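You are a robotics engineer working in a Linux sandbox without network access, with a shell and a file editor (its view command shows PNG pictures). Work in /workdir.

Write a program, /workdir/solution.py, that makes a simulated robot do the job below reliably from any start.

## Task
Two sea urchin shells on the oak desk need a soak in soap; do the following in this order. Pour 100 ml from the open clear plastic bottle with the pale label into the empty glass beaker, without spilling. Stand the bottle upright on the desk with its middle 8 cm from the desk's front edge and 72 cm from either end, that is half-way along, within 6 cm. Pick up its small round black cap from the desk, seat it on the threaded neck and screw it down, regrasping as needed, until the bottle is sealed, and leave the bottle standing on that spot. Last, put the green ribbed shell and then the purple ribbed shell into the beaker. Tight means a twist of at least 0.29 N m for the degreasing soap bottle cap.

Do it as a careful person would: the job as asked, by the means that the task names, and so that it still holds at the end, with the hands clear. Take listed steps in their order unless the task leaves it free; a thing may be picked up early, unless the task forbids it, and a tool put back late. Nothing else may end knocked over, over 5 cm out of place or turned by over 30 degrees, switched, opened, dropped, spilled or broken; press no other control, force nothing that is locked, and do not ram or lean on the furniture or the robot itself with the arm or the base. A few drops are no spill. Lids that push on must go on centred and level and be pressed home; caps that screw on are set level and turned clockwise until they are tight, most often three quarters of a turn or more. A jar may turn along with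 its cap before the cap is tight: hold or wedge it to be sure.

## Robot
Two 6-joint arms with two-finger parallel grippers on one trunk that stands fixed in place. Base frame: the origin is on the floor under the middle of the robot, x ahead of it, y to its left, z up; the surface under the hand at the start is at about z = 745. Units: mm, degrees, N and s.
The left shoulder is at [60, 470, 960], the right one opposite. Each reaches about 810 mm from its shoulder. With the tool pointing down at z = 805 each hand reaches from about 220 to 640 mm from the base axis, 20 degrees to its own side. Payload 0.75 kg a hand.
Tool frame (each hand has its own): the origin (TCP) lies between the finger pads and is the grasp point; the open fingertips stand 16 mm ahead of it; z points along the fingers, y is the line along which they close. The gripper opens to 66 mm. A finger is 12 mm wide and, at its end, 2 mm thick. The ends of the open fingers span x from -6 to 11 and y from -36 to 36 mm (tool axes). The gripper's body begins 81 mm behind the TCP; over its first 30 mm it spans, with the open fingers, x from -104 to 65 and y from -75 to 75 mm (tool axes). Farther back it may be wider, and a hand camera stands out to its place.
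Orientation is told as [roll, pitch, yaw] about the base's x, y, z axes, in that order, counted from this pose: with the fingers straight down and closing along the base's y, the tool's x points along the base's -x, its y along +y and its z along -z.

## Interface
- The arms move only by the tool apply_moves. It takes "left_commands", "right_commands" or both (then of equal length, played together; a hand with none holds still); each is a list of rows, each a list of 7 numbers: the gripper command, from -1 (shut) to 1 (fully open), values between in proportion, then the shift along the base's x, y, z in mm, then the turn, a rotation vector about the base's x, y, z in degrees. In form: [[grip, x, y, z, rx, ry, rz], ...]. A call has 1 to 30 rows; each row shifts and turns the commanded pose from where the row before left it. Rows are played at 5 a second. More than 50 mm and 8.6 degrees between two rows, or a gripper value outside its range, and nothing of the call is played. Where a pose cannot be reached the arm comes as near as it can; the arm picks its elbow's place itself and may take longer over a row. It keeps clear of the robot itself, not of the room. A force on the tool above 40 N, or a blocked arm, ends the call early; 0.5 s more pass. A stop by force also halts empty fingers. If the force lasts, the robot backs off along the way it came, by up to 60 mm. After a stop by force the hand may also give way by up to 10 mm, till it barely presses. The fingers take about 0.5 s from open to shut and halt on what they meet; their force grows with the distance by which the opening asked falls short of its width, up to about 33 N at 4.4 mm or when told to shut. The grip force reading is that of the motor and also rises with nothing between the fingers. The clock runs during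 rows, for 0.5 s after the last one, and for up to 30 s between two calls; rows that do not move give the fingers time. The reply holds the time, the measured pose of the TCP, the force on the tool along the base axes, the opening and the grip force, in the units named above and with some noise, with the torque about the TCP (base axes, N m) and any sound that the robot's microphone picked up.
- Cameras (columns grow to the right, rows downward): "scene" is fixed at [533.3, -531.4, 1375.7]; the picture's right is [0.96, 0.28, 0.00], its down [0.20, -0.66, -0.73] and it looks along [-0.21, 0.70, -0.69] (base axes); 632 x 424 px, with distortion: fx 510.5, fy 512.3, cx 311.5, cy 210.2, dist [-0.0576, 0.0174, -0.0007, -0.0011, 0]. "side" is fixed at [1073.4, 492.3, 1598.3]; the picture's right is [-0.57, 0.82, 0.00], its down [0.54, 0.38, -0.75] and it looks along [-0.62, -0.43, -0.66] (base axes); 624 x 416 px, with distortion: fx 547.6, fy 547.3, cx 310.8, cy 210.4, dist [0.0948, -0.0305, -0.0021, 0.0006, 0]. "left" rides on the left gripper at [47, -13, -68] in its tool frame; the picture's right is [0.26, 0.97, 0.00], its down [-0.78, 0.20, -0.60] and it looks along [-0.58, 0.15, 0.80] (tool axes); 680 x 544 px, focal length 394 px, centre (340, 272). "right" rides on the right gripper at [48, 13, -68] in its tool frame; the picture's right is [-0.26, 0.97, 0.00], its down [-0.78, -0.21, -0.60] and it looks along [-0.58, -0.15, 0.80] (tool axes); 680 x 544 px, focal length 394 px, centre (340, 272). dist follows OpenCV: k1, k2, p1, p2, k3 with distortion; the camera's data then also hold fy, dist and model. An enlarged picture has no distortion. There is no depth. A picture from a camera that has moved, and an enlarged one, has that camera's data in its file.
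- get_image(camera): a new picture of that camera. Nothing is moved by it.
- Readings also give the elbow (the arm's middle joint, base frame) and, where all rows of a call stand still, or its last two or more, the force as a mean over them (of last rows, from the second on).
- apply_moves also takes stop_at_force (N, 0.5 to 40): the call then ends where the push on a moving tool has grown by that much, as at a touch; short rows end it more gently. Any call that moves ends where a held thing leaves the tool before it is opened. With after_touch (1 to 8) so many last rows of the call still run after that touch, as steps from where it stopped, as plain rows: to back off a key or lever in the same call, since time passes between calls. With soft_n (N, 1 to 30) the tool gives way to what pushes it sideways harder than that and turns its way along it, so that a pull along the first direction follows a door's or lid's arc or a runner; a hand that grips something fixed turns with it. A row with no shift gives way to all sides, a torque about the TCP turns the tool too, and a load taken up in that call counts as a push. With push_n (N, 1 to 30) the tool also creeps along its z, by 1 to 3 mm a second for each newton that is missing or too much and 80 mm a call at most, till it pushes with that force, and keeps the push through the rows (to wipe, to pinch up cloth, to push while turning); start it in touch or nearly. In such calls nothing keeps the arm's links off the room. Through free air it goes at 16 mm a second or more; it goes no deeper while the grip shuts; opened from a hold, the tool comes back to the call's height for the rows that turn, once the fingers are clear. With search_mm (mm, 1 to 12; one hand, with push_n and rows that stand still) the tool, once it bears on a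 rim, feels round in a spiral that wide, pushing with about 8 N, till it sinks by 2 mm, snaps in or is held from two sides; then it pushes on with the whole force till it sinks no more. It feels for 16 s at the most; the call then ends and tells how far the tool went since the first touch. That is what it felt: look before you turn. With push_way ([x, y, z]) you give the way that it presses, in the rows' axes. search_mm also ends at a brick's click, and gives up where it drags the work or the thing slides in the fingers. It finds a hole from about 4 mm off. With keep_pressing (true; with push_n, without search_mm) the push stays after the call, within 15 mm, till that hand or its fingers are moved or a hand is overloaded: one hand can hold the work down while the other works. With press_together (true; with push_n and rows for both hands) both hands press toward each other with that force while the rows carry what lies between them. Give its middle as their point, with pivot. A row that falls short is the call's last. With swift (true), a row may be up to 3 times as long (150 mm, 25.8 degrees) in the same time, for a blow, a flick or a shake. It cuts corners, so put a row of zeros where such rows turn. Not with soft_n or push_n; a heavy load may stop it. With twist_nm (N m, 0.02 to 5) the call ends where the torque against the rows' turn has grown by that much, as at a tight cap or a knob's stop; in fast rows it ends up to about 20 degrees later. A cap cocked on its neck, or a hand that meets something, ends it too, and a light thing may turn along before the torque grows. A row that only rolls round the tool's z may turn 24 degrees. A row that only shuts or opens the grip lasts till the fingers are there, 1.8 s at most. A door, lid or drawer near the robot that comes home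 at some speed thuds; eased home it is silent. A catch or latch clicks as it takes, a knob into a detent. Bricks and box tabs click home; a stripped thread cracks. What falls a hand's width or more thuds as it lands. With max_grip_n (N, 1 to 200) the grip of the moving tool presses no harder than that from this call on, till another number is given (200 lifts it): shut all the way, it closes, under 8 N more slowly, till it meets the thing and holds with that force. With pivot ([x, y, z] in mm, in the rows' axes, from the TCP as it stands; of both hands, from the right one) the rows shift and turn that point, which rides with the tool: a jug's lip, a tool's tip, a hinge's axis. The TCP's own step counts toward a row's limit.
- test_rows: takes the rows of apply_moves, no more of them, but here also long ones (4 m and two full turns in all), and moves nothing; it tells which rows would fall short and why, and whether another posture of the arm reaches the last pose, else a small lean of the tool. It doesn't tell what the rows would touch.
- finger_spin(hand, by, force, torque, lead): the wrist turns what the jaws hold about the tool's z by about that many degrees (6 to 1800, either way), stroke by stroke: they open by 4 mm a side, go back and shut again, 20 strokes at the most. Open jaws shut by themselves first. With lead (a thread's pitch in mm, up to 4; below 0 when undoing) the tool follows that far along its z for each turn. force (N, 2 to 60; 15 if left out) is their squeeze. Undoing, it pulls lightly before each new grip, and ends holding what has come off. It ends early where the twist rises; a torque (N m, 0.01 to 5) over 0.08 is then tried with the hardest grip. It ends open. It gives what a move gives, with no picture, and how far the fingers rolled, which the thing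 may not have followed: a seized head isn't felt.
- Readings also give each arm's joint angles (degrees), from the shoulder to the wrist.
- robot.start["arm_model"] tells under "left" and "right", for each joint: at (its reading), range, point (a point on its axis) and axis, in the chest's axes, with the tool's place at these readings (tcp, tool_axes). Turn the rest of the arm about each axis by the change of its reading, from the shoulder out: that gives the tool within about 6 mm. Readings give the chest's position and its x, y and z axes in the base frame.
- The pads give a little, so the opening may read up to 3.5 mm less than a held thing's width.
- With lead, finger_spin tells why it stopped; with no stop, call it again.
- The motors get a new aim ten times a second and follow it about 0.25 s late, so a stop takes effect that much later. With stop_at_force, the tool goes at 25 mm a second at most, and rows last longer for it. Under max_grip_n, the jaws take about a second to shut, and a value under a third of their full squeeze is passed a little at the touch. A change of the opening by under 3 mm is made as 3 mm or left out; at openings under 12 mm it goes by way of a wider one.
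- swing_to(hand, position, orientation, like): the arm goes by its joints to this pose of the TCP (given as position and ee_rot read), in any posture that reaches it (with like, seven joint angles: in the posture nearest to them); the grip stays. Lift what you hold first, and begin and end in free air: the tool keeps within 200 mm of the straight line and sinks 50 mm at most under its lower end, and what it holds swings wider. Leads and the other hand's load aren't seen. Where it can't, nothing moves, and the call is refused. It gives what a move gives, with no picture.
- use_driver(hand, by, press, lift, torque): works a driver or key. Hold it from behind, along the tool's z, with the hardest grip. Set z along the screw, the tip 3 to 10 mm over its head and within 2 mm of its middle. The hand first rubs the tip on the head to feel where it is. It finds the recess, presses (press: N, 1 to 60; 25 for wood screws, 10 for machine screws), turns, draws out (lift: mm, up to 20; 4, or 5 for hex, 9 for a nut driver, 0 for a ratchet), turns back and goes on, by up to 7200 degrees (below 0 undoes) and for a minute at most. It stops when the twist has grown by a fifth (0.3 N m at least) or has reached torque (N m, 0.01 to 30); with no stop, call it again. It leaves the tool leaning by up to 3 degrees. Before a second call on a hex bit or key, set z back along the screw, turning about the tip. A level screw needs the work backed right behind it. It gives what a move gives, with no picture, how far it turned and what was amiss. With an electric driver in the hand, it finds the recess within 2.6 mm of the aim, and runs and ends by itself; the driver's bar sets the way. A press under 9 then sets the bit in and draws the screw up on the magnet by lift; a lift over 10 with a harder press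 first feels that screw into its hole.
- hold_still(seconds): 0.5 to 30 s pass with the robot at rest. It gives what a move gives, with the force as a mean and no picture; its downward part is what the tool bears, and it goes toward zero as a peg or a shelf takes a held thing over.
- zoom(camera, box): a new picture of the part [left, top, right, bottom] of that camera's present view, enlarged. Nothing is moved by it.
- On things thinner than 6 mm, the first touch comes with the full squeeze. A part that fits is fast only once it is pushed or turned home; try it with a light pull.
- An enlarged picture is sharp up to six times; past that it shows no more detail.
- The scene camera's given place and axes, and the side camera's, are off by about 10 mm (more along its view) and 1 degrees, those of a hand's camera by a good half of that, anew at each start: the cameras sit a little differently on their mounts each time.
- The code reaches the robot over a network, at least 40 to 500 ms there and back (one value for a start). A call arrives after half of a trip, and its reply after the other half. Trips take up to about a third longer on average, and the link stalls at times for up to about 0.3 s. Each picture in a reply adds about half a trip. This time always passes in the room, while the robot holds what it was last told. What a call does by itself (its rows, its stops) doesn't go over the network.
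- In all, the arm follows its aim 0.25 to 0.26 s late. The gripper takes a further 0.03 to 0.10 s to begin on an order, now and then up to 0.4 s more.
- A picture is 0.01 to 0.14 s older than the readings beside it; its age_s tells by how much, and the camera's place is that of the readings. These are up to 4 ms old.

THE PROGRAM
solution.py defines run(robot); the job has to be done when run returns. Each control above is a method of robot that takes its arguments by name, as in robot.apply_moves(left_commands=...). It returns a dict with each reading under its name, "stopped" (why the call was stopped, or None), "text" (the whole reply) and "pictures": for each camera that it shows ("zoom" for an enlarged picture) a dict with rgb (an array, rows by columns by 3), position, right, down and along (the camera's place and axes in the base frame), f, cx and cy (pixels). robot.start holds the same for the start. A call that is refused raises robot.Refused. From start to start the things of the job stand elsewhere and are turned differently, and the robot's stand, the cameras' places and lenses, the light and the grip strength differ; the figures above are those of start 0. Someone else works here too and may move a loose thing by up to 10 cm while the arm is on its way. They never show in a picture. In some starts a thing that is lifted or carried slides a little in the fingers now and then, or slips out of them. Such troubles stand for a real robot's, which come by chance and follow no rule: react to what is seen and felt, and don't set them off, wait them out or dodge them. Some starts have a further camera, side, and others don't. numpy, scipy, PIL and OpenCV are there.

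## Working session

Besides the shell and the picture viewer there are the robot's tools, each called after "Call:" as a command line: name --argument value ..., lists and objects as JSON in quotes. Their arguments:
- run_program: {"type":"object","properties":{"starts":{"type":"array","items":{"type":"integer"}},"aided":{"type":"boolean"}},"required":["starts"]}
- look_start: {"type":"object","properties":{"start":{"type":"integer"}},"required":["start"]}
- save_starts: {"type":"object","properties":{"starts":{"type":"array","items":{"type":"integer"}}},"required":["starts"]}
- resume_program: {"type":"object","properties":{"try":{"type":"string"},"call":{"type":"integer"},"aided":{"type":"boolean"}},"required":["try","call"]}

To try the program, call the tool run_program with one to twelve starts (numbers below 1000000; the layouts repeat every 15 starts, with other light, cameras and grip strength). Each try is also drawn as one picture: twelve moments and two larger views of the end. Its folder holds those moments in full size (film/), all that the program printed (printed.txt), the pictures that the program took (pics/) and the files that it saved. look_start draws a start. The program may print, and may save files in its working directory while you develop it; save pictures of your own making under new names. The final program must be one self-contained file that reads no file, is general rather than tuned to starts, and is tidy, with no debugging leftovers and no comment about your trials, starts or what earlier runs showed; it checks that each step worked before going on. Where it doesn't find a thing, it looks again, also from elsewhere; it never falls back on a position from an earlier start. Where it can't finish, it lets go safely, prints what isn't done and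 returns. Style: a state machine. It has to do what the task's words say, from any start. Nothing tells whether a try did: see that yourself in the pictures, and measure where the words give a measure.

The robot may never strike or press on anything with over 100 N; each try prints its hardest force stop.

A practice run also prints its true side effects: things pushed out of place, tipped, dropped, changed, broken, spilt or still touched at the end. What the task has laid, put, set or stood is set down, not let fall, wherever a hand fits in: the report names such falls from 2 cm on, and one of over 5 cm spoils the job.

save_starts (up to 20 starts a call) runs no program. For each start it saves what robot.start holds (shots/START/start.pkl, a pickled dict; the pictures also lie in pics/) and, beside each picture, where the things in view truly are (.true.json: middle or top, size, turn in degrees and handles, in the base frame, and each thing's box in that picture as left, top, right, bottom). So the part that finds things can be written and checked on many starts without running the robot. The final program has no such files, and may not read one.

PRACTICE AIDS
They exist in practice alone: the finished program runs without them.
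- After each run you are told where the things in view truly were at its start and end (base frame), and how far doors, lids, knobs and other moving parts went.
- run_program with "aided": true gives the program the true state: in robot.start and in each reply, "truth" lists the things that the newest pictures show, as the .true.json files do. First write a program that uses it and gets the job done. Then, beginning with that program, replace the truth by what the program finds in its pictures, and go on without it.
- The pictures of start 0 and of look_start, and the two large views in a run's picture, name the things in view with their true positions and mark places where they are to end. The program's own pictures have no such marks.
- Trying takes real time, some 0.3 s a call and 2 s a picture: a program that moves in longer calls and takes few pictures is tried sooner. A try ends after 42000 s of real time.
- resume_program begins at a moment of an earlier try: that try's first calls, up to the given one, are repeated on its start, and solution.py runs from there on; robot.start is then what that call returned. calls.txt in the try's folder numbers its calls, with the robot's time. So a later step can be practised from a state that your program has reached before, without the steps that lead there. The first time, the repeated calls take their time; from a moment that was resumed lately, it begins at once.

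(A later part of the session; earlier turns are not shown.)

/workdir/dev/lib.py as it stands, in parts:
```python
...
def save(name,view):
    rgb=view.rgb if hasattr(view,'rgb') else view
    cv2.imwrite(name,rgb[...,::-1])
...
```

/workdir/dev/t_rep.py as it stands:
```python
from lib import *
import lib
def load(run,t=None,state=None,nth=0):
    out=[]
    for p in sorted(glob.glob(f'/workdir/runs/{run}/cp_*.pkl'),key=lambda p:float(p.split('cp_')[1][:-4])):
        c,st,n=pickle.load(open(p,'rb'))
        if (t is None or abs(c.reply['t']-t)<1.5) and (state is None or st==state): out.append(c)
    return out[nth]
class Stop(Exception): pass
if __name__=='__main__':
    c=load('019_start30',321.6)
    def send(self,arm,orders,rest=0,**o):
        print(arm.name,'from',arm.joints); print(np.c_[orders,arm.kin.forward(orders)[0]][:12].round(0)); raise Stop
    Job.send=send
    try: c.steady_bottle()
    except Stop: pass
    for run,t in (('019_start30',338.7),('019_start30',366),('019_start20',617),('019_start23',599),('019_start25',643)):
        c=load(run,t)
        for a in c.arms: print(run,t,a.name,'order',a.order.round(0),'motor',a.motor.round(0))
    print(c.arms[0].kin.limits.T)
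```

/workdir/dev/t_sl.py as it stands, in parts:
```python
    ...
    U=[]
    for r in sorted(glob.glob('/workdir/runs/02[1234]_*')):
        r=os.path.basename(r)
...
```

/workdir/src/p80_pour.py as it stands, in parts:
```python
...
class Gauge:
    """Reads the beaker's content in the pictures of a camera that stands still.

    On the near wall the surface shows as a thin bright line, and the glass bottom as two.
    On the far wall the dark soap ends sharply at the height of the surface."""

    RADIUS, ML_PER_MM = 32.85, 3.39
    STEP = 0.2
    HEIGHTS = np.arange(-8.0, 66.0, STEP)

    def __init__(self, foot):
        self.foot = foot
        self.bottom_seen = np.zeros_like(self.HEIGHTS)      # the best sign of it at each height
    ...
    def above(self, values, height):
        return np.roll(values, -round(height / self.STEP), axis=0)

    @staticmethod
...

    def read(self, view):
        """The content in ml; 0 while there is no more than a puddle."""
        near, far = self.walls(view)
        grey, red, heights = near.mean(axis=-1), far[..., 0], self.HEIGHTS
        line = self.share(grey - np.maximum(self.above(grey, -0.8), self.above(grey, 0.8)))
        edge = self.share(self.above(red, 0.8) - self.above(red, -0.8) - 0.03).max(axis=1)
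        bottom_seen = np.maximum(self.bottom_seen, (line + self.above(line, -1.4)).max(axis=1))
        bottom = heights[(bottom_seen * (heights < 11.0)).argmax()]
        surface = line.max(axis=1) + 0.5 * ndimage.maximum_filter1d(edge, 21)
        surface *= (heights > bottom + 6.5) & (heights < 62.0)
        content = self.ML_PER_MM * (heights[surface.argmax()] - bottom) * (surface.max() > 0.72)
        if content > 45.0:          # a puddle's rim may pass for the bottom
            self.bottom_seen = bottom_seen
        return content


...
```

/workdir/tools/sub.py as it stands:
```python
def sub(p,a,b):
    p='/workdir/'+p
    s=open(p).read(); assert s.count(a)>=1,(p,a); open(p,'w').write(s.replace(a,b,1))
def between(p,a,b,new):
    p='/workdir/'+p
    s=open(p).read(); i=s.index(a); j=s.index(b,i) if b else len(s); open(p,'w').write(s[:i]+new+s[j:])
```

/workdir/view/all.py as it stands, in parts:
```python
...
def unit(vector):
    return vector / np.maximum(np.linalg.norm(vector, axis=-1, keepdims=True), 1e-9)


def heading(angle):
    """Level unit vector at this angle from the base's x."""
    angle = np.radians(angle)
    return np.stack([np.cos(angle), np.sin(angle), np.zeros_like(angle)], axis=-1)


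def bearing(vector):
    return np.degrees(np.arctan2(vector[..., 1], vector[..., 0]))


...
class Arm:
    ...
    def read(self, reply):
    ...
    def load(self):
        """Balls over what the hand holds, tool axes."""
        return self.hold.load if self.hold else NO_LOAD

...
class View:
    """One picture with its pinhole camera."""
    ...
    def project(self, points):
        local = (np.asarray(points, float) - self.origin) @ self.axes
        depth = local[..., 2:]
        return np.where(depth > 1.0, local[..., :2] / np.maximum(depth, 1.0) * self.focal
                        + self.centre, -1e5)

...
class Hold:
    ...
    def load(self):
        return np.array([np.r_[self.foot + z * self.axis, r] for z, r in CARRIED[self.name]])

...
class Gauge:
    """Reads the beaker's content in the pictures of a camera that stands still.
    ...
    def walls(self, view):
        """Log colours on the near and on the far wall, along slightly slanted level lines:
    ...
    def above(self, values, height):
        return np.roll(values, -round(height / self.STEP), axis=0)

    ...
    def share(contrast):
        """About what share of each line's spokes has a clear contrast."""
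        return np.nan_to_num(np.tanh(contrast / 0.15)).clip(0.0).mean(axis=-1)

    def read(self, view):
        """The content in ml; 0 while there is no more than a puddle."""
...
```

View /workdir/view/m.png

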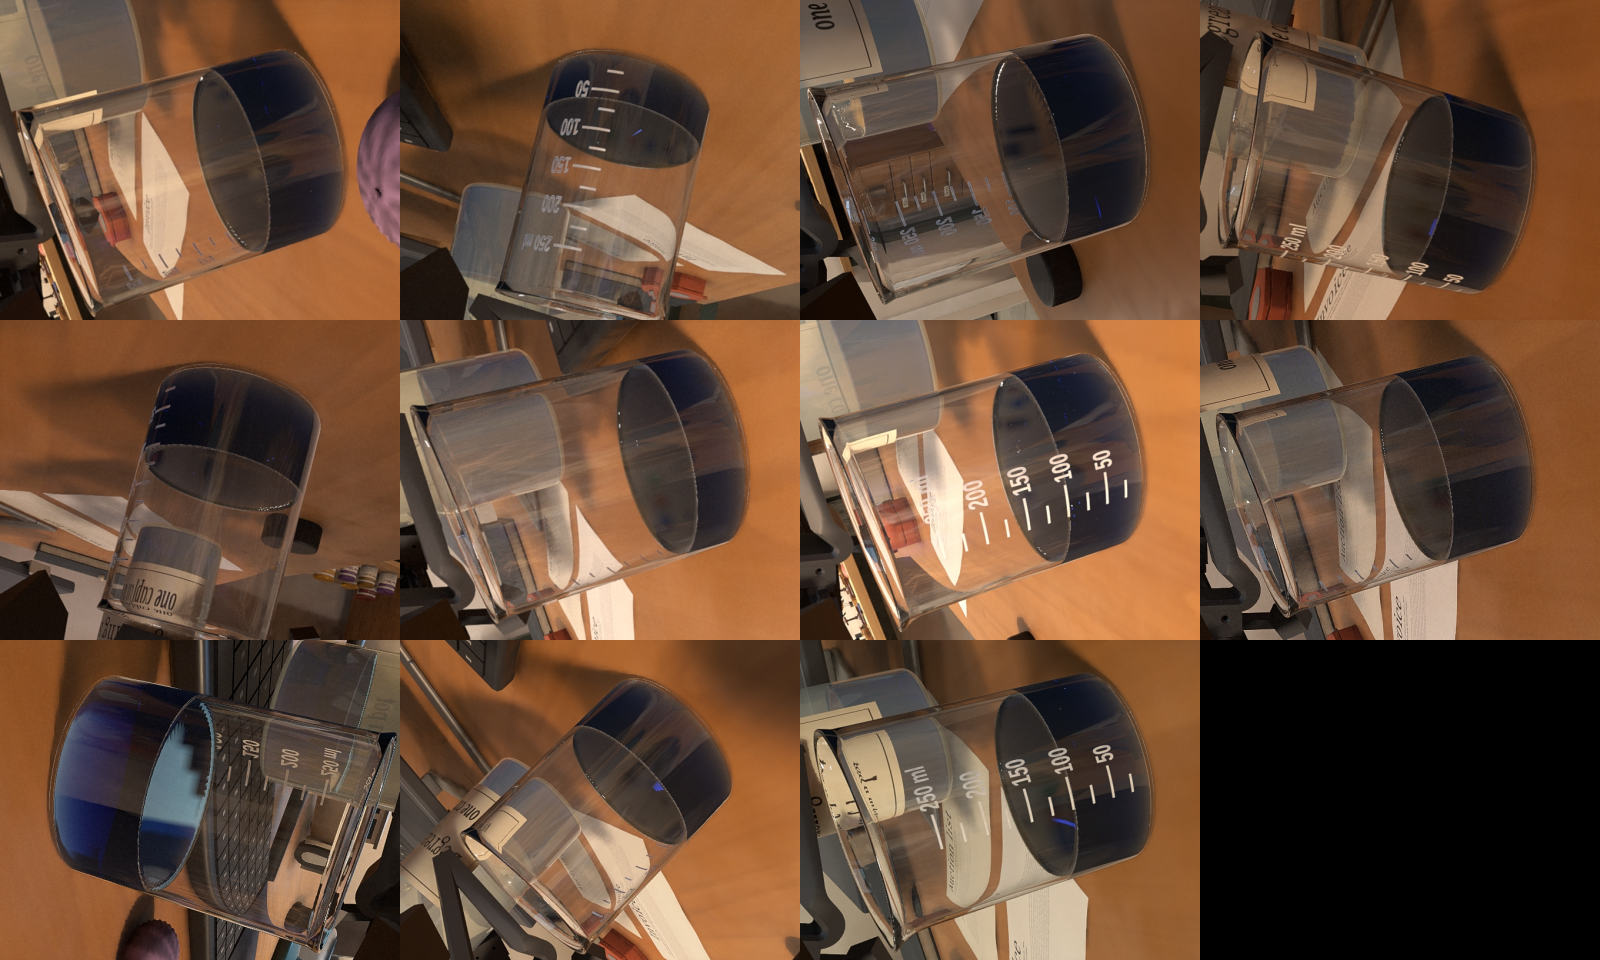

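```bash
cd /workdir/dev && cat > t_gv.py <<'E'
from t_views import *
def gauge_views(run):
    """[(gauge foot, [views])] for each pour of the run"""
    path=f'/workdir/runs/{run}/gv.pkl'
    if os.path.exists(path): meta=pickle.load(open(path,'rb'))
    else:
        meta=[]
        for nth in range(5):
            try: c=load(run,state='pour',nth=nth)
            except IndexError: break
            p=c.pouring; o=p.overview; arm=p.watcher; arm.motor=o.motor
            fs=[f for f in sorted(glob.glob(f'/workdir/runs/{run}/pics/*_zoom.json')) if np.linalg.norm(json.load(open(f))['position']-o.read_origin)<3]
            meta.append((p.gauge.foot,arm,fs))
        pickle.dump(meta,open(path,'wb'))
    out=[]
    for foot,arm,fs in meta:
        vs=[]
        for f in fs:
            j=json.load(open(f)); j['rgb']=cv2.imread(f[:-4]+'png')[...,::-1]; vs.append(View(j,arm))
        out.append((foot,vs))
    return out
def unroll(v,foot,sign,heights=np.arange(-14,70,.2)):
    sp=32.85*heading(bearing(foot-v.origin)+np.linspace(-70,70,150))
    return cv2.remap(v.rgb,v.project(foot+heights[:,None,None]*UP+sign*sp).astype(np.float32),None,cv2.INTER_LINEAR)[::-1]
if __name__=='__main__':
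    ims=[]
    for run in sys.argv[1:]:
        for foot,vs in gauge_views(run):
            g=Gauge(foot); o=[]
            for v in vs:
                r=g.read(v); o.append('%d(%.1f)'%(r,g.HEIGHTS[(g.bottom_seen*(g.HEIGHTS<11)).argmax()]))
            print(run,foot,'elev %.0f dist %.0f'%(np.degrees(np.arcsin(unit(v.origin-foot-30*UP)[2])),np.linalg.norm(v.origin-foot)),*o[-14:])
            ims.append(np.hstack([unroll(v,foot,-1) for v in ([vs[0]]*10+vs)[-10:]]+[unroll(v,foot,1)]))
    save('/workdir/view/m.png',(np.vstack(ims).astype(float)*1.6).clip(0,255).astype(np.uint8))
E
python t_gv.py 024_start59 024_start63
```

```text
024_start59 [456.15 256.4  743.17] elev 20 dist 245 0(-8.0) 0(-8.0) 0(-8.0) 0(-8.0) 0(-8.0) 0(-8.0) 0(-8.0) 0(-8.0) 75(-6.8) 84(-6.8) 84(-6.8) 96(-6.8) 95(-6.8) 56(4.6)
024_start63 [508.85 263.45 745.78] elev 20 dist 245 0(-8.0) 0(-8.0) 55(-6.8) 0(-6.8) 0(-6.8) 62(-6.8) 71(-6.8) 74(-6.8) 71(-6.8) 71(-6.8) 88(-6.8) 88(-6.8) 65(3.0) 67(3.0)
024_start63 [509.3  265.05 745.19] elev 20 dist 243 98(-7.4) 98(-7.4) 98(-7.4)
```

View /workdir/view/m.png

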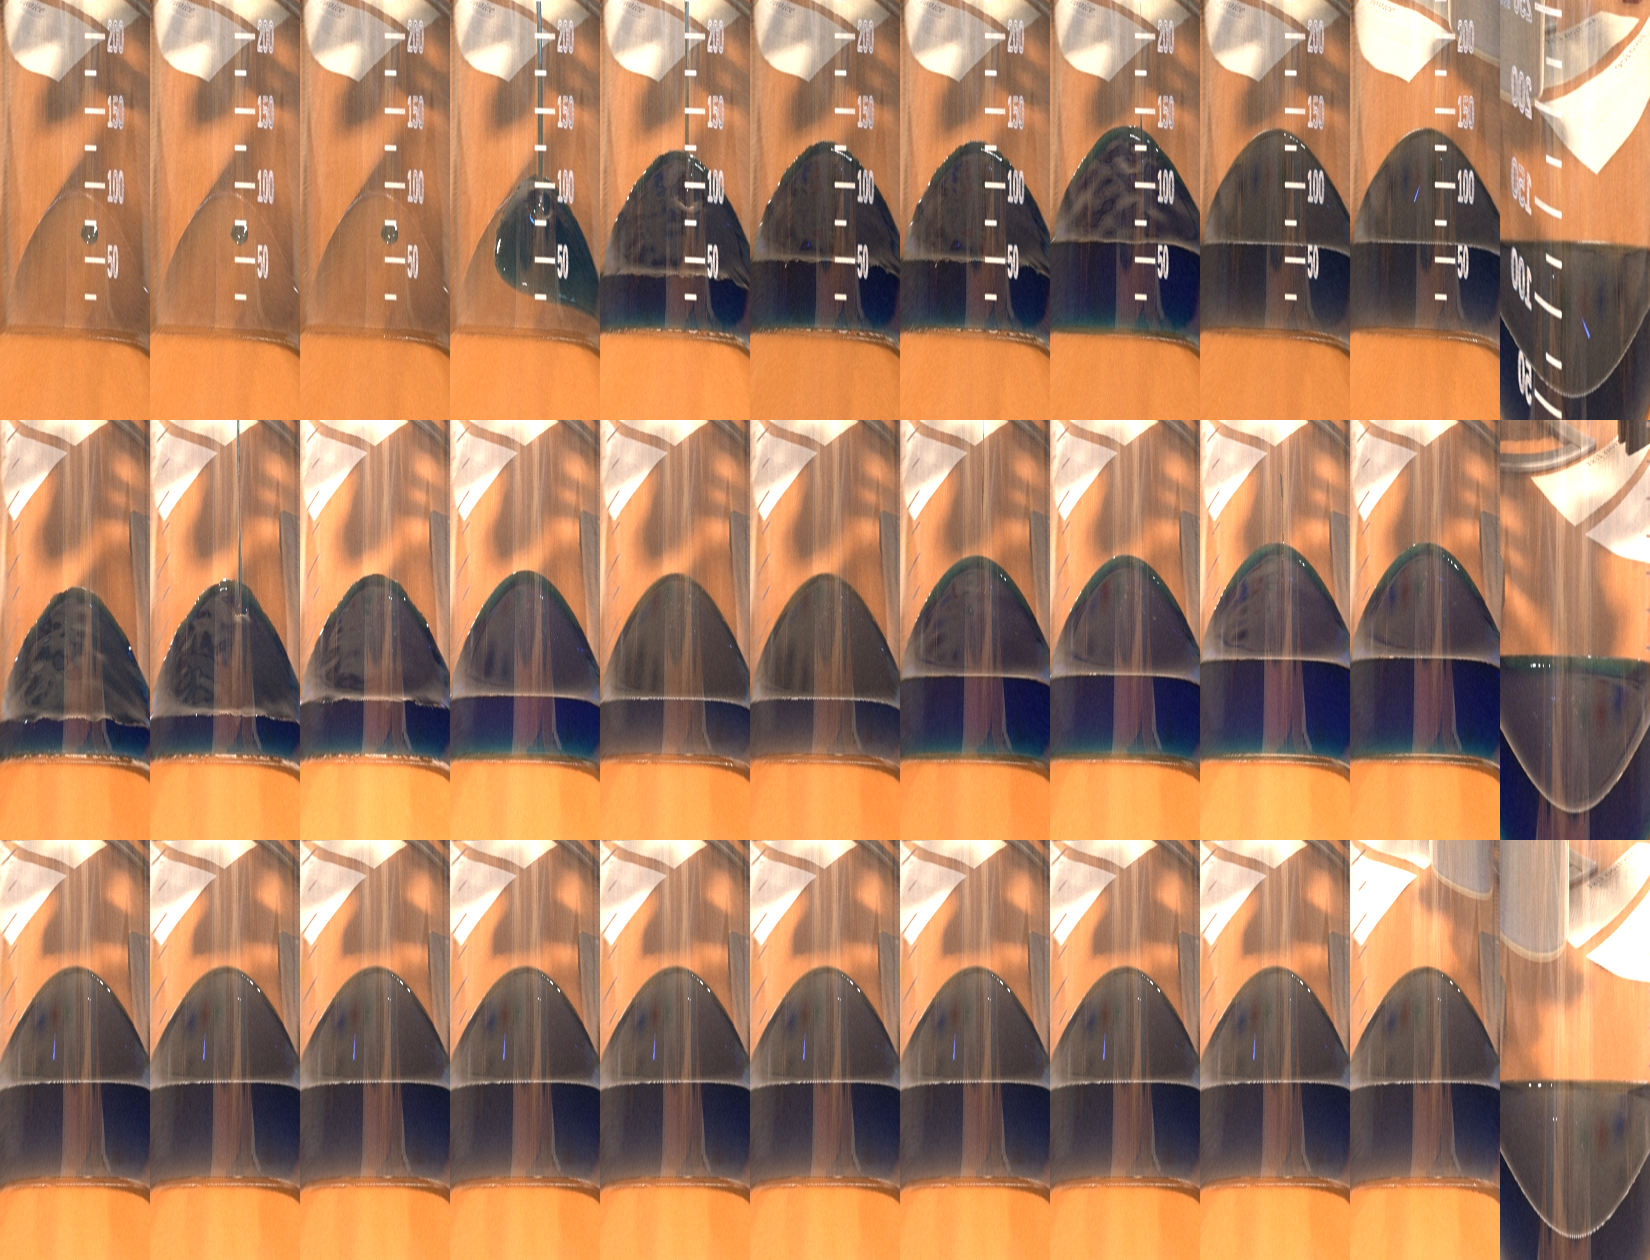

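```bash
cd /workdir/dev && cat > t_gv2.py <<'E'
from t_gv import *
ims=[]
for r in sorted(glob.glob('/workdir/runs/02[1234]_*')):
    run=os.path.basename(r)
    try: G=gauge_views(run)
    except Exception as e: print(run,'skip',repr(e)[:50]); continue
    for foot,vs in G:
        g=Gauge(foot); H=g.HEIGHTS; o=[]; ok=(H>-5)&(H<11)
        for v in vs[-9:]:
            if g.read(v)<45: continue
            near,far=g.walls(v); grey=near.mean(-1); red=near[...,0]
            line=g.share(grey-np.maximum(g.above(grey,-.8),g.above(grey,.8)))
            L=(line+g.above(line,-1.4)).max(1)*ok
            E=np.nan_to_num(np.tanh((g.above(red,-.8)-g.above(red,.8))/.5)).mean(-1).max(1)*ok
            o.append((H[L.argmax()],L.max(),H[E.argmax()],E.max()))
        if not o: print(run,'none'); continue
        o=np.array(o); b=H[(g.bottom_seen*ok).argmax()]
        print(run[9:],'b %.1f'%b,'L %.1f..%.1f s %.2f..%.2f'%(o[:,0].min(),o[:,0].max(),o[:,1].min(),o[:,1].max()),'| E-b %.1f..%.1f s %.2f..%.2f'%(o[:,2].min()-b,o[:,2].max()-b,o[:,3].min(),o[:,3].max()))
        im=(unroll(v,foot,-1,np.arange(-8,42,.125)).astype(float)*1.5).clip(0,255).astype(np.uint8).copy()
        for h,c in((b,(255,0,0)),(b+100/3.39,(0,255,0))): y=int(round((41.875-h)*8)); im[y,60:68]=c; im[y,84:92]=c
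        cv2.putText(im,run[9:],(3,14),0,.5,(255,255,0)); ims.append(im)
while len(ims)%11: ims.append(0*ims[0])
save('/workdir/view/m.png',np.vstack([np.hstack(ims[i:i+11]) for i in range(0,len(ims),11)]))
E
OMP_NUM_THREADS=1 python t_gv2.py
```

```text
021_start33 none
021_start34 none
021_start35 none
021_start36 none
021_start37 none
021_start38 none
021_start39 none
021_start40 none
021_start41 none
021_start42 none
021_start42 none
021_start42 none
021_start43 none
021_start44 none
45 b 2.8 L 2.8..3.0 s 0.44..1.27 | E-b -0.6..1.0 s 0.76..0.87
46 b 1.4 L 1.4..1.6 s 0.16..0.94 | E-b -0.8..0.8 s 0.62..0.91
47 b 2.8 L 2.8..2.8 s 0.22..1.06 | E-b -1.4..0.6 s 0.60..0.88
48 b 2.8 L 2.8..3.4 s 0.15..1.04 | E-b -0.6..0.8 s 0.55..0.93
49 b 3.8 L 3.4..10.8 s 0.16..0.87 | E-b -2.4..0.8 s 0.56..0.89
50 b 4.2 L 4.2..4.8 s 0.22..0.99 | E-b -1.6..0.8 s 0.50..0.89
51 b 3.0 L 3.0..3.2 s 0.52..0.82 | E-b -3.6..0.6 s 0.56..0.81
52 b 3.6 L 3.6..3.8 s 0.36..1.38 | E-b -0.6..0.8 s 0.75..0.89
53 b 1.0 L 1.0..1.2 s 0.30..1.15 | E-b -0.6..0.8 s 0.66..0.89
54 b 2.0 L 1.8..2.2 s 0.28..1.11 | E-b -0.8..0.8 s 0.53..0.89
55 b 2.4 L 2.4..4.2 s 0.14..0.90 | E-b -1.4..0.8 s 0.56..0.88
56 b 3.2 L 3.0..3.2 s 0.59..0.75 | E-b -0.6..1.2 s 0.41..0.73
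58 b 2.8 L 2.8..3.2 s 0.26..0.87 | E-b -0.8..0.8 s 0.61..0.86
59 b 4.6 L 3.8..10.8 s 0.18..0.27 | E-b -1.4..-0.2 s 0.55..0.87
60 b 2.4 L 2.4..2.6 s 0.61..1.52 | E-b -0.6..0.8 s 0.76..0.95
61 b 3.0 L 2.8..3.0 s 0.22..1.06 | E-b -1.6..0.6 s 0.66..0.90
62 b 2.8 L 2.2..2.8 s 0.32..1.01 | E-b -0.6..0.8 s 0.72..0.94
63 b 3.0 L 2.8..3.2 s 0.18..0.81 | E-b -1.8..0.6 s 0.55..0.90
63 b 2.6 L 2.6..2.6 s 0.29..0.34 | E-b -2.0..-1.8 s 0.52..0.55
64 b 2.8 L 2.8..2.8 s 0.27..0.88 | E-b -2.4..0.6 s 0.57..0.83
65 b 2.8 L 2.8..3.2 s 0.32..1.25 | E-b -1.2..0.8 s 0.55..0.94
66 b 2.0 L 2.0..2.2 s 0.79..0.90 | E-b -3.6..-0.6 s 0.53..0.76
67 b 2.2 L 2.0..2.6 s 0.27..1.13 | E-b -1.0..0.8 s 0.47..0.86
68 b 1.6 L 1.4..1.6 s 0.24..1.03 | E-b -1.0..0.6 s 0.64..0.86
```

View /workdir/view/m.png

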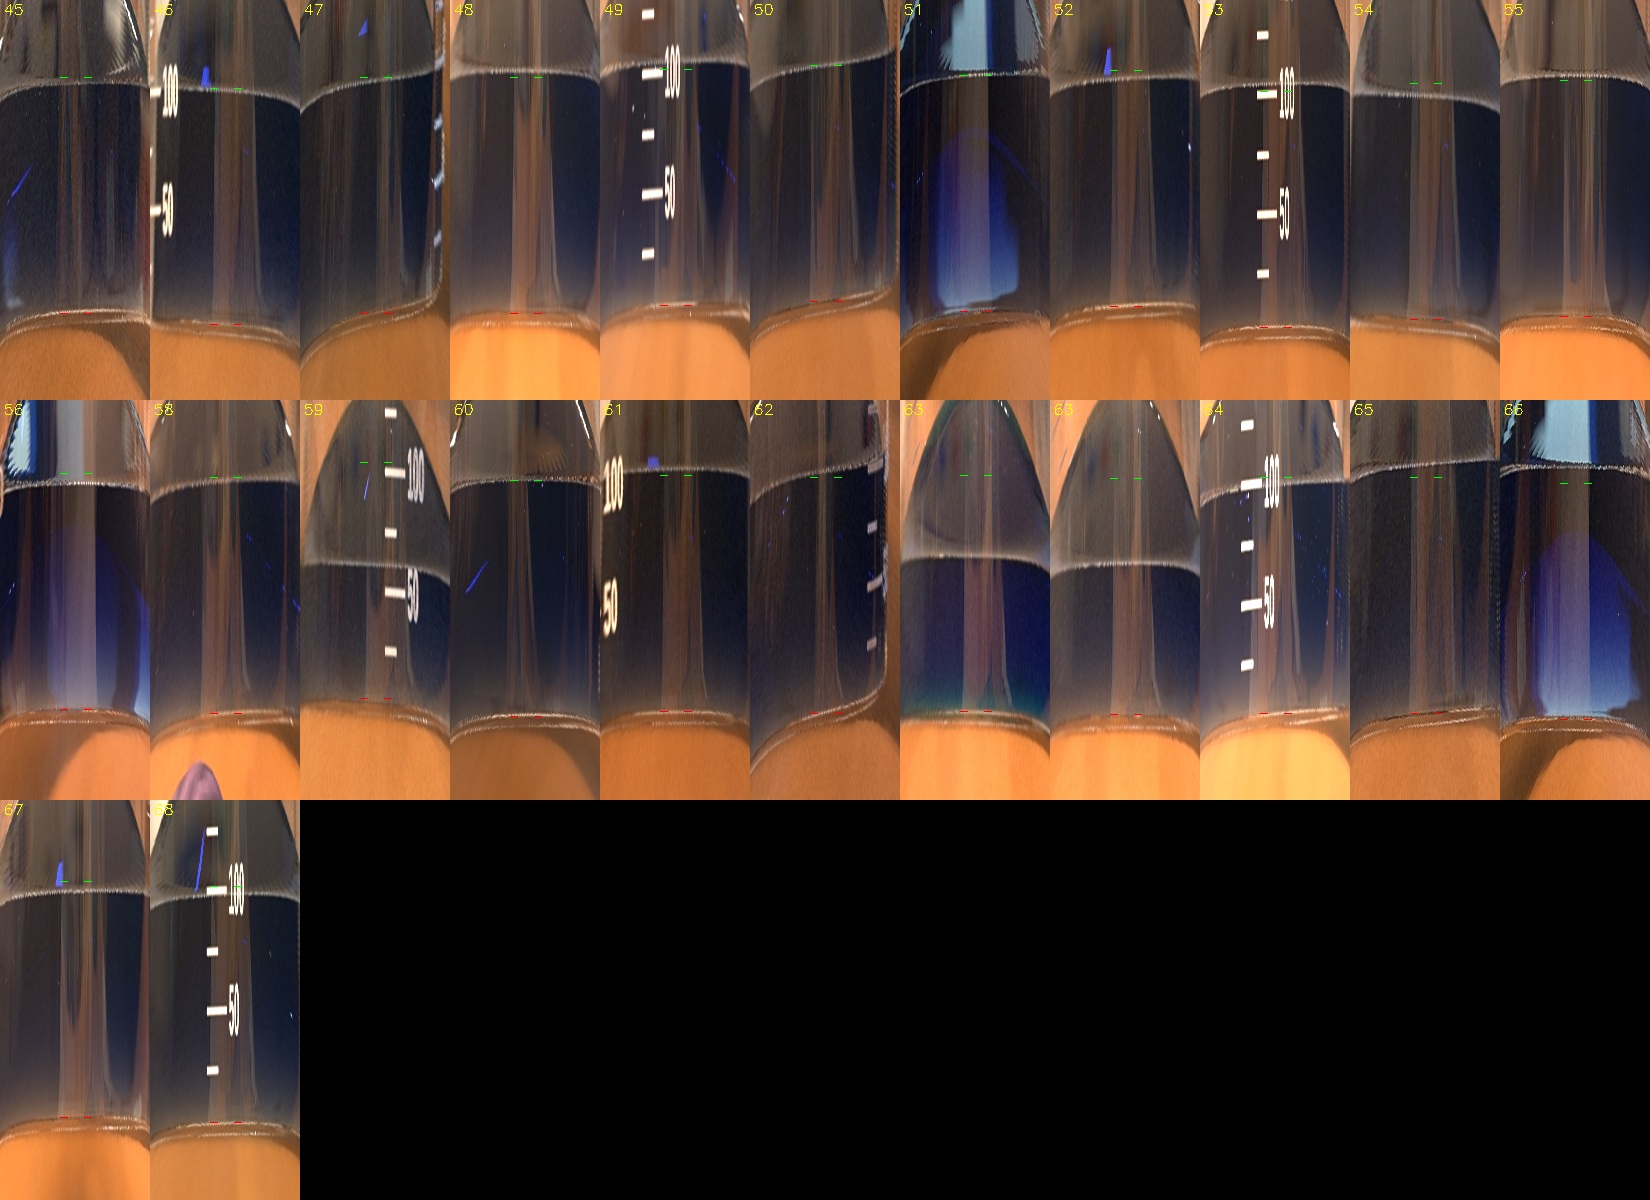

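```bash
cd /workdir && cat > /tmp/e2.py <<'E'
from sub import *
sub('src/p80_pour.py','''    On the near wall the surface shows as a thin bright line, and the glass bottom as two.
    On the far wall the dark soap ends sharply at the height of the surface."""''','''    On the near wall the surface shows as a thin bright line, and the glass bottom as two,
    where the dark soap begins. On the far wall the soap ends at the height of the surface."""''')
sub('src/p80_pour.py','''        return np.roll(values, -round(height / self.STEP), axis=0)
''','''        return values.take(np.arange(len(values)) + round(height / self.STEP), axis=0, mode="clip")
''')
between('src/p80_pour.py','    def read(self, view):','        surface *= ','''    def fall(self, values):
        """How much the values fall from just under each height to just over it."""
        return self.above(values, -0.8) - self.above(values, 0.8)

    def read(self, view):
        """The content in ml; 0 while there is no more than a puddle."""
        near, far = self.walls(view)
        grey, heights = near.mean(axis=-1), self.HEIGHTS
        line = self.share(grey - np.maximum(self.above(grey, -0.8), self.above(grey, 0.8)))
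        begins = self.share(0.3 * self.fall(near[..., 0])).max(axis=1)
        ends = self.share(-self.fall(far[..., 0]) - 0.03).max(axis=1)
        bottom_seen = np.maximum(self.bottom_seen, (line + self.above(line, -1.4)).max(axis=1)
                                 + ndimage.maximum_filter1d(begins, 9))
        bottom = heights[(bottom_seen * (np.abs(heights - 3.0) < 8.0)).argmax()]
        surface = line.max(axis=1) + 0.5 * ndimage.maximum_filter1d(ends, 21)
''')
E
PYTHONPATH=tools python /tmp/e2.py; cd dev; cat > t_gv3.py <<'E'
from t_gv import *
for r in sorted(glob.glob('/workdir/runs/%s_*'%sys.argv[1])):
    run=os.path.basename(r)
    for foot,vs in gauge_views(run):
        g=Gauge(foot); o=[]; H=g.HEIGHTS
        for v in vs:
            r=g.read(v); o.append('%d(%.1f)'%(round(r),H[(g.bottom_seen*(np.abs(H-3)<8)).argmax()]) if r else '.')
        print(run[9:],' '.join(o).replace('. ','.'))
E
OMP_NUM_THREADS=1 python t_gv3.py '02[34]'
```

```text
45 ..............39(-8.0) 55(2.6) 56(2.6) 83(2.6) 94(2.6) 89(2.8) 90(2.8) 90(2.8) 100(2.8) 98(2.8) 98(2.8) 98(2.8)
46 ..............36(-8.0) 54(1.6) 66(1.4) 63(1.4) 62(1.4) 94(1.4) 101(1.4) 99(1.4) 99(1.4) 100(1.4)
47 ...............41(-8.0) 60(2.8) 62(2.8) 62(2.8) 92(2.8) 99(2.8) 101(2.8) 98(2.8) 98(2.8) 99(2.8)
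48 ..............53(2.8) 66(2.8) 66(2.8) 84(2.8) 81(2.8) 81(2.8) 95(2.8) 92(2.8) 92(2.8) 105(2.8) 102(2.8) 102(2.8) 103(2.8)
49 ..............37(-8.0) 52(3.4) 51(3.6) 87(3.6) 94(3.6) 93(3.6) 93(3.6) 105(3.8) 106(3.8) 104(3.8)
50 .............31(-8.0) 41(-8.0) 41(-8.0) 40(-8.0) 41(-8.0) 69(4.2) 82(4.2) 81(4.2) 81(4.2) 81(4.2) 92(4.2) 89(4.2) 89(4.2) 102(4.2) 103(4.2) 101(4.2)
51 ..............29(-8.0) 46(3.0) 48(3.0) 47(3.0) 83(3.0) 93(3.0) 89(3.0) 89(3.0) 101(3.0) 99(3.0) 100(3.0) 100(3.0)
52 ..............30(-8.0) 48(3.6) 54(3.6) 54(3.6) 82(3.6) 90(3.6) 87(3.8) 87(3.8) 98(3.8) 98(3.8) 97(3.6)
53 .............41(-8.0) 52(1.2) 52(1.2) 80(1.2) 87(1.2) 85(1.2) 85(1.2) 85(1.2) 95(1.2) 92(1.2) 93(1.2) 105(1.0) 103(1.0) 103(1.0) 104(1.0)
54 .............37(-8.0) 46(1.8) 46(1.8) 72(2.0) 85(2.0) 85(2.0) 85(2.0) 85(2.0) 96(2.0) 98(2.0) 95(2.0)
55 .............38(-8.0) 42(-8.0) 46(2.2) 74(2.4) 81(2.4) 81(2.4) 82(2.4) 82(2.4) 93(2.4) 91(2.4) 91(2.4) 104(2.4) 102(2.4) 102(2.4) 102(2.4)
56 .............31(-8.0) 43(-8.0) 43(-8.0) 77(3.2) 89(3.2) 87(3.2) 87(3.2) 87(3.2) 87(3.2) 98(3.2) 96(3.2) 96(3.2) 96(3.2)
58 ...............41(-8.0) 60(3.0) 63(2.8) 63(2.8) 96(2.8) 100(2.8) 97(2.8) 97(2.8) 99(2.8)
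59 ..............39(-8.0) 49(3.8) 49(3.8) 61(3.8) 60(3.8) 60(3.8)
60 ................53(2.6) 68(2.4) 66(2.4) 66(2.4) 81(2.4) 78(2.4) 78(2.4) 93(2.4) 89(2.4) 89(2.4) 103(2.4) 100(2.4) 100(2.4) 101(2.4)
61 ...............34(-8.0) 52(3.0) 55(2.8) 55(2.8) 87(2.8) 96(2.8) 94(2.8) 94(2.8) 106(2.8) 103(2.8) 104(2.8) 104(2.8)
62 ...............44(-8.0) 60(2.2) 60(2.8) 92(2.8) 102(2.8) 101(2.8) 103(2.8)
63 ...........23(-8.0) .26(-8.0) 30(-8.0) 39(-8.0) 41(-8.0) 39(-8.0) 39(-8.0) 55(3.0) 56(3.0) 66(3.0) 67(3.0)
63 64(2.6) 64(2.6) 64(2.6)
64 ..............26(-8.0) 47(2.8) 63(2.8) 60(2.8) 60(2.8) 91(2.8) 98(2.8) 97(2.8) 98(2.8)
65 ..............41(-8.0) 52(2.8) 52(2.8) 87(2.8) 94(2.8) 94(2.8) 108(2.8) 105(2.8) 105(2.8) 106(2.8)
66 ............26(-8.0) 37(-8.0) 47(2.2) 45(2.2) 73(2.2) 85(2.2) 84(2.2) 84(2.2) 84(2.2) 97(2.0) 95(2.0) 95(2.0) 107(2.2) 105(2.2) 105(2.2) 106(2.2)
67 ...............39(-8.0) 53(2.0) 53(2.0) 81(2.0) 91(2.0) 88(2.0) 88(2.0) 98(2.2) 96(2.2) 96(2.2) 96(2.2)
68 ...............45(-8.0) 58(1.4) 60(1.4) 60(1.4) 90(1.4) 99(1.4) 97(1.4) 97(1.4) 98(1.4)
```

```bash
cd /workdir/dev && sed -n 70,140p mc.py | cut -c1-220
```

```text
            s.mover=None; w=s.world
            for _ in range(100):
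                p=s.true[name]+heading(s.rng.uniform(0,360))*s.rng.uniform(30,100)
                if 45<w.desk.depth(p)<270 and p[0]>260 and all(level_distance(p,f)>SOLIDS[n][0][0]+SOLIDS[name][0][0]+25 for n,f in w.places.items() if n!=name):
                    s.moved=(name,(p-s.true[name]).round()[:2].tolist()); s.true[name]=p; raise Missing(name)
        return s.true[name].copy()
    def shift_in_hand(s,arm,view):
        if s.slide==arm.hold.name and s.rng.random()<.6: s.slide=None; s.events.append('slide'); return np.array([6.,0,0])
        return np.zeros(3)
class G:
    backdrop=100
    def __init__(s,*a): pass
    def read(s,v): return 100.
    RADIUS=32.85
def fill(s): s.swing(98.); s.content=100
lib.Gauge=G; Pouring.fill=fill; Pouring.picture=lambda s:None; lib.log=lambda *a:None
lib.refine=lambda sh,v,c,*a,**k:(c,1.,1.); lib.shows_afloat=lambda *a:True
Arm.lead=lambda s,m,w:np.zeros(6); Fake.kept={'gend':None}
def _cih(view,pose,hold): return hold.point(pose,8.)+pose[1]@CUR[0].shift_in_hand(CUR[0].carrier,view)*1.5,0
lib.cap_in_hand=_cih; Outline.hide=lambda *a:None; Outline.fit=lambda s,v,c,a,r:(c,.8); CUR=[None]
Capping.wall_brightness=lambda s,v: 1.0*(s.height<0 and s.crew.rng.random()<float(os.environ.get('MISS',0)))
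def one(seed,move):
    f=CUR[0]=Fake(seed,move); t=time.time(); out=io.StringIO()
    try:
        with contextlib.redirect_stdout(out): f.run('take_bottle')
    except Exception: out.write(traceback.format_exc()[-700:])
    lines=[l for l in out.getvalue().splitlines() if not l.startswith('Poured') and 'no longer' not in l and 'has slid' not in l and 'is done' not in l and 'Not done' not in l and 'been moved' not in l and 'injected' not
    lines=[f'{n}x {l}' for l,n in collections.Counter(lines).items()]
    odd=[e for e in set(f.events) if e[0] in 'LF' or e in('slide','pass_shell')]
    return f,'%d L%d %s t%.0f cpu%.0f sw%d worst %s %s %s %s'%(seed,seed%15,'ok' if not f.to_do else 'FAIL',f.reply['t'],time.time()-t,f.swings,f.worst,f.moved or '',odd or '',' | '.join(lines))
if __name__=='__main__':
    from multiprocessing import Pool
    a,b,move=int(sys.argv[1]),int(sys.argv[2]),float(sys.argv[3]); every=len(sys.argv)>4
    def job(s): return one(s,move)[1]
    with Pool(2) as p:
        res=p.map(job,range(a,b),1)
    for r in res:
        if every or 'FAIL' in r or 'x ' in r or "'L" in r or 'worst (-' in r: print(r[:420])
    print(sum('FAIL' in r for r in res),'fail of',len(res))
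```

```bash
cd /workdir/dev && sed -i 's/^def one(seed,move):/lib.wall_stripes=lambda *a:1; lib.have_shifted=lambda a,b: CUR[0].rng.random()<float(os.environ.get("SLID",0))\ndef one(seed,move):/; s/s.state in(.stand_bottle.,.pass_shell.,/s.state in("take_bottle","take_cap","take_shell","drop_shell","stand_bottle","pass_shell",/' mc.py && SLID=0.15 OMP_NUM_THREADS=1 timeout 570 python mc.py 0 45 0.2
```

```text
(no output)
```

```bash
cd /workdir/dev && SLID=0.1 OMP_NUM_THREADS=1 timeout 570 python mc.py 0 15 0.2 all
```

```text
0 L0 ok t394 cpu18 sw9 worst (7.8, 'aim_bottle')  ['pass_shell'] 
1 L1 ok t368 cpu24 sw22 worst (10.5, 'pour')   
2 L2 ok t273 cpu8 sw6 worst (9.1, 'free_bottle') ('purple shell', [-85.0, 19.0])  
3 L3 ok t238 cpu9 sw10 worst (10.5, 'pour')   
4 L4 ok t231 cpu14 sw7 worst (10.5, 'pour')   
5 L5 ok t343 cpu19 sw16 worst (7.8, 'aim_bottle') ('green shell', [-28.0, -59.0]) ['slide'] 
6 L6 ok t261 cpu9 sw5 worst (10.5, 'pour')   
7 L7 ok t240 cpu7 sw7 worst (10.5, 'pour')   
8 L8 ok t283 cpu22 sw10 worst (10.5, 'pour')   
9 L9 ok t332 cpu28 sw15 worst (10.5, 'pour') ('cap', [22.0, 33.0])  
10 L10 ok t320 cpu24 sw13 worst (-9.1, 'stand_bottle')   
11 L11 ok t323 cpu36 sw8 worst (7.7, 'aim_bottle') ('green shell', [-31.0, 61.0])  
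12 L12 ok t258 cpu10 sw6 worst (10.5, 'pour')   
13 L13 ok t240 cpu14 sw5 worst (10.5, 'pour')   
14 L14 ok t424 cpu37 sw15 worst (7.8, 'aim_bottle') ('purple shell', [-5.0, -69.0])  
0 fail of 15
```

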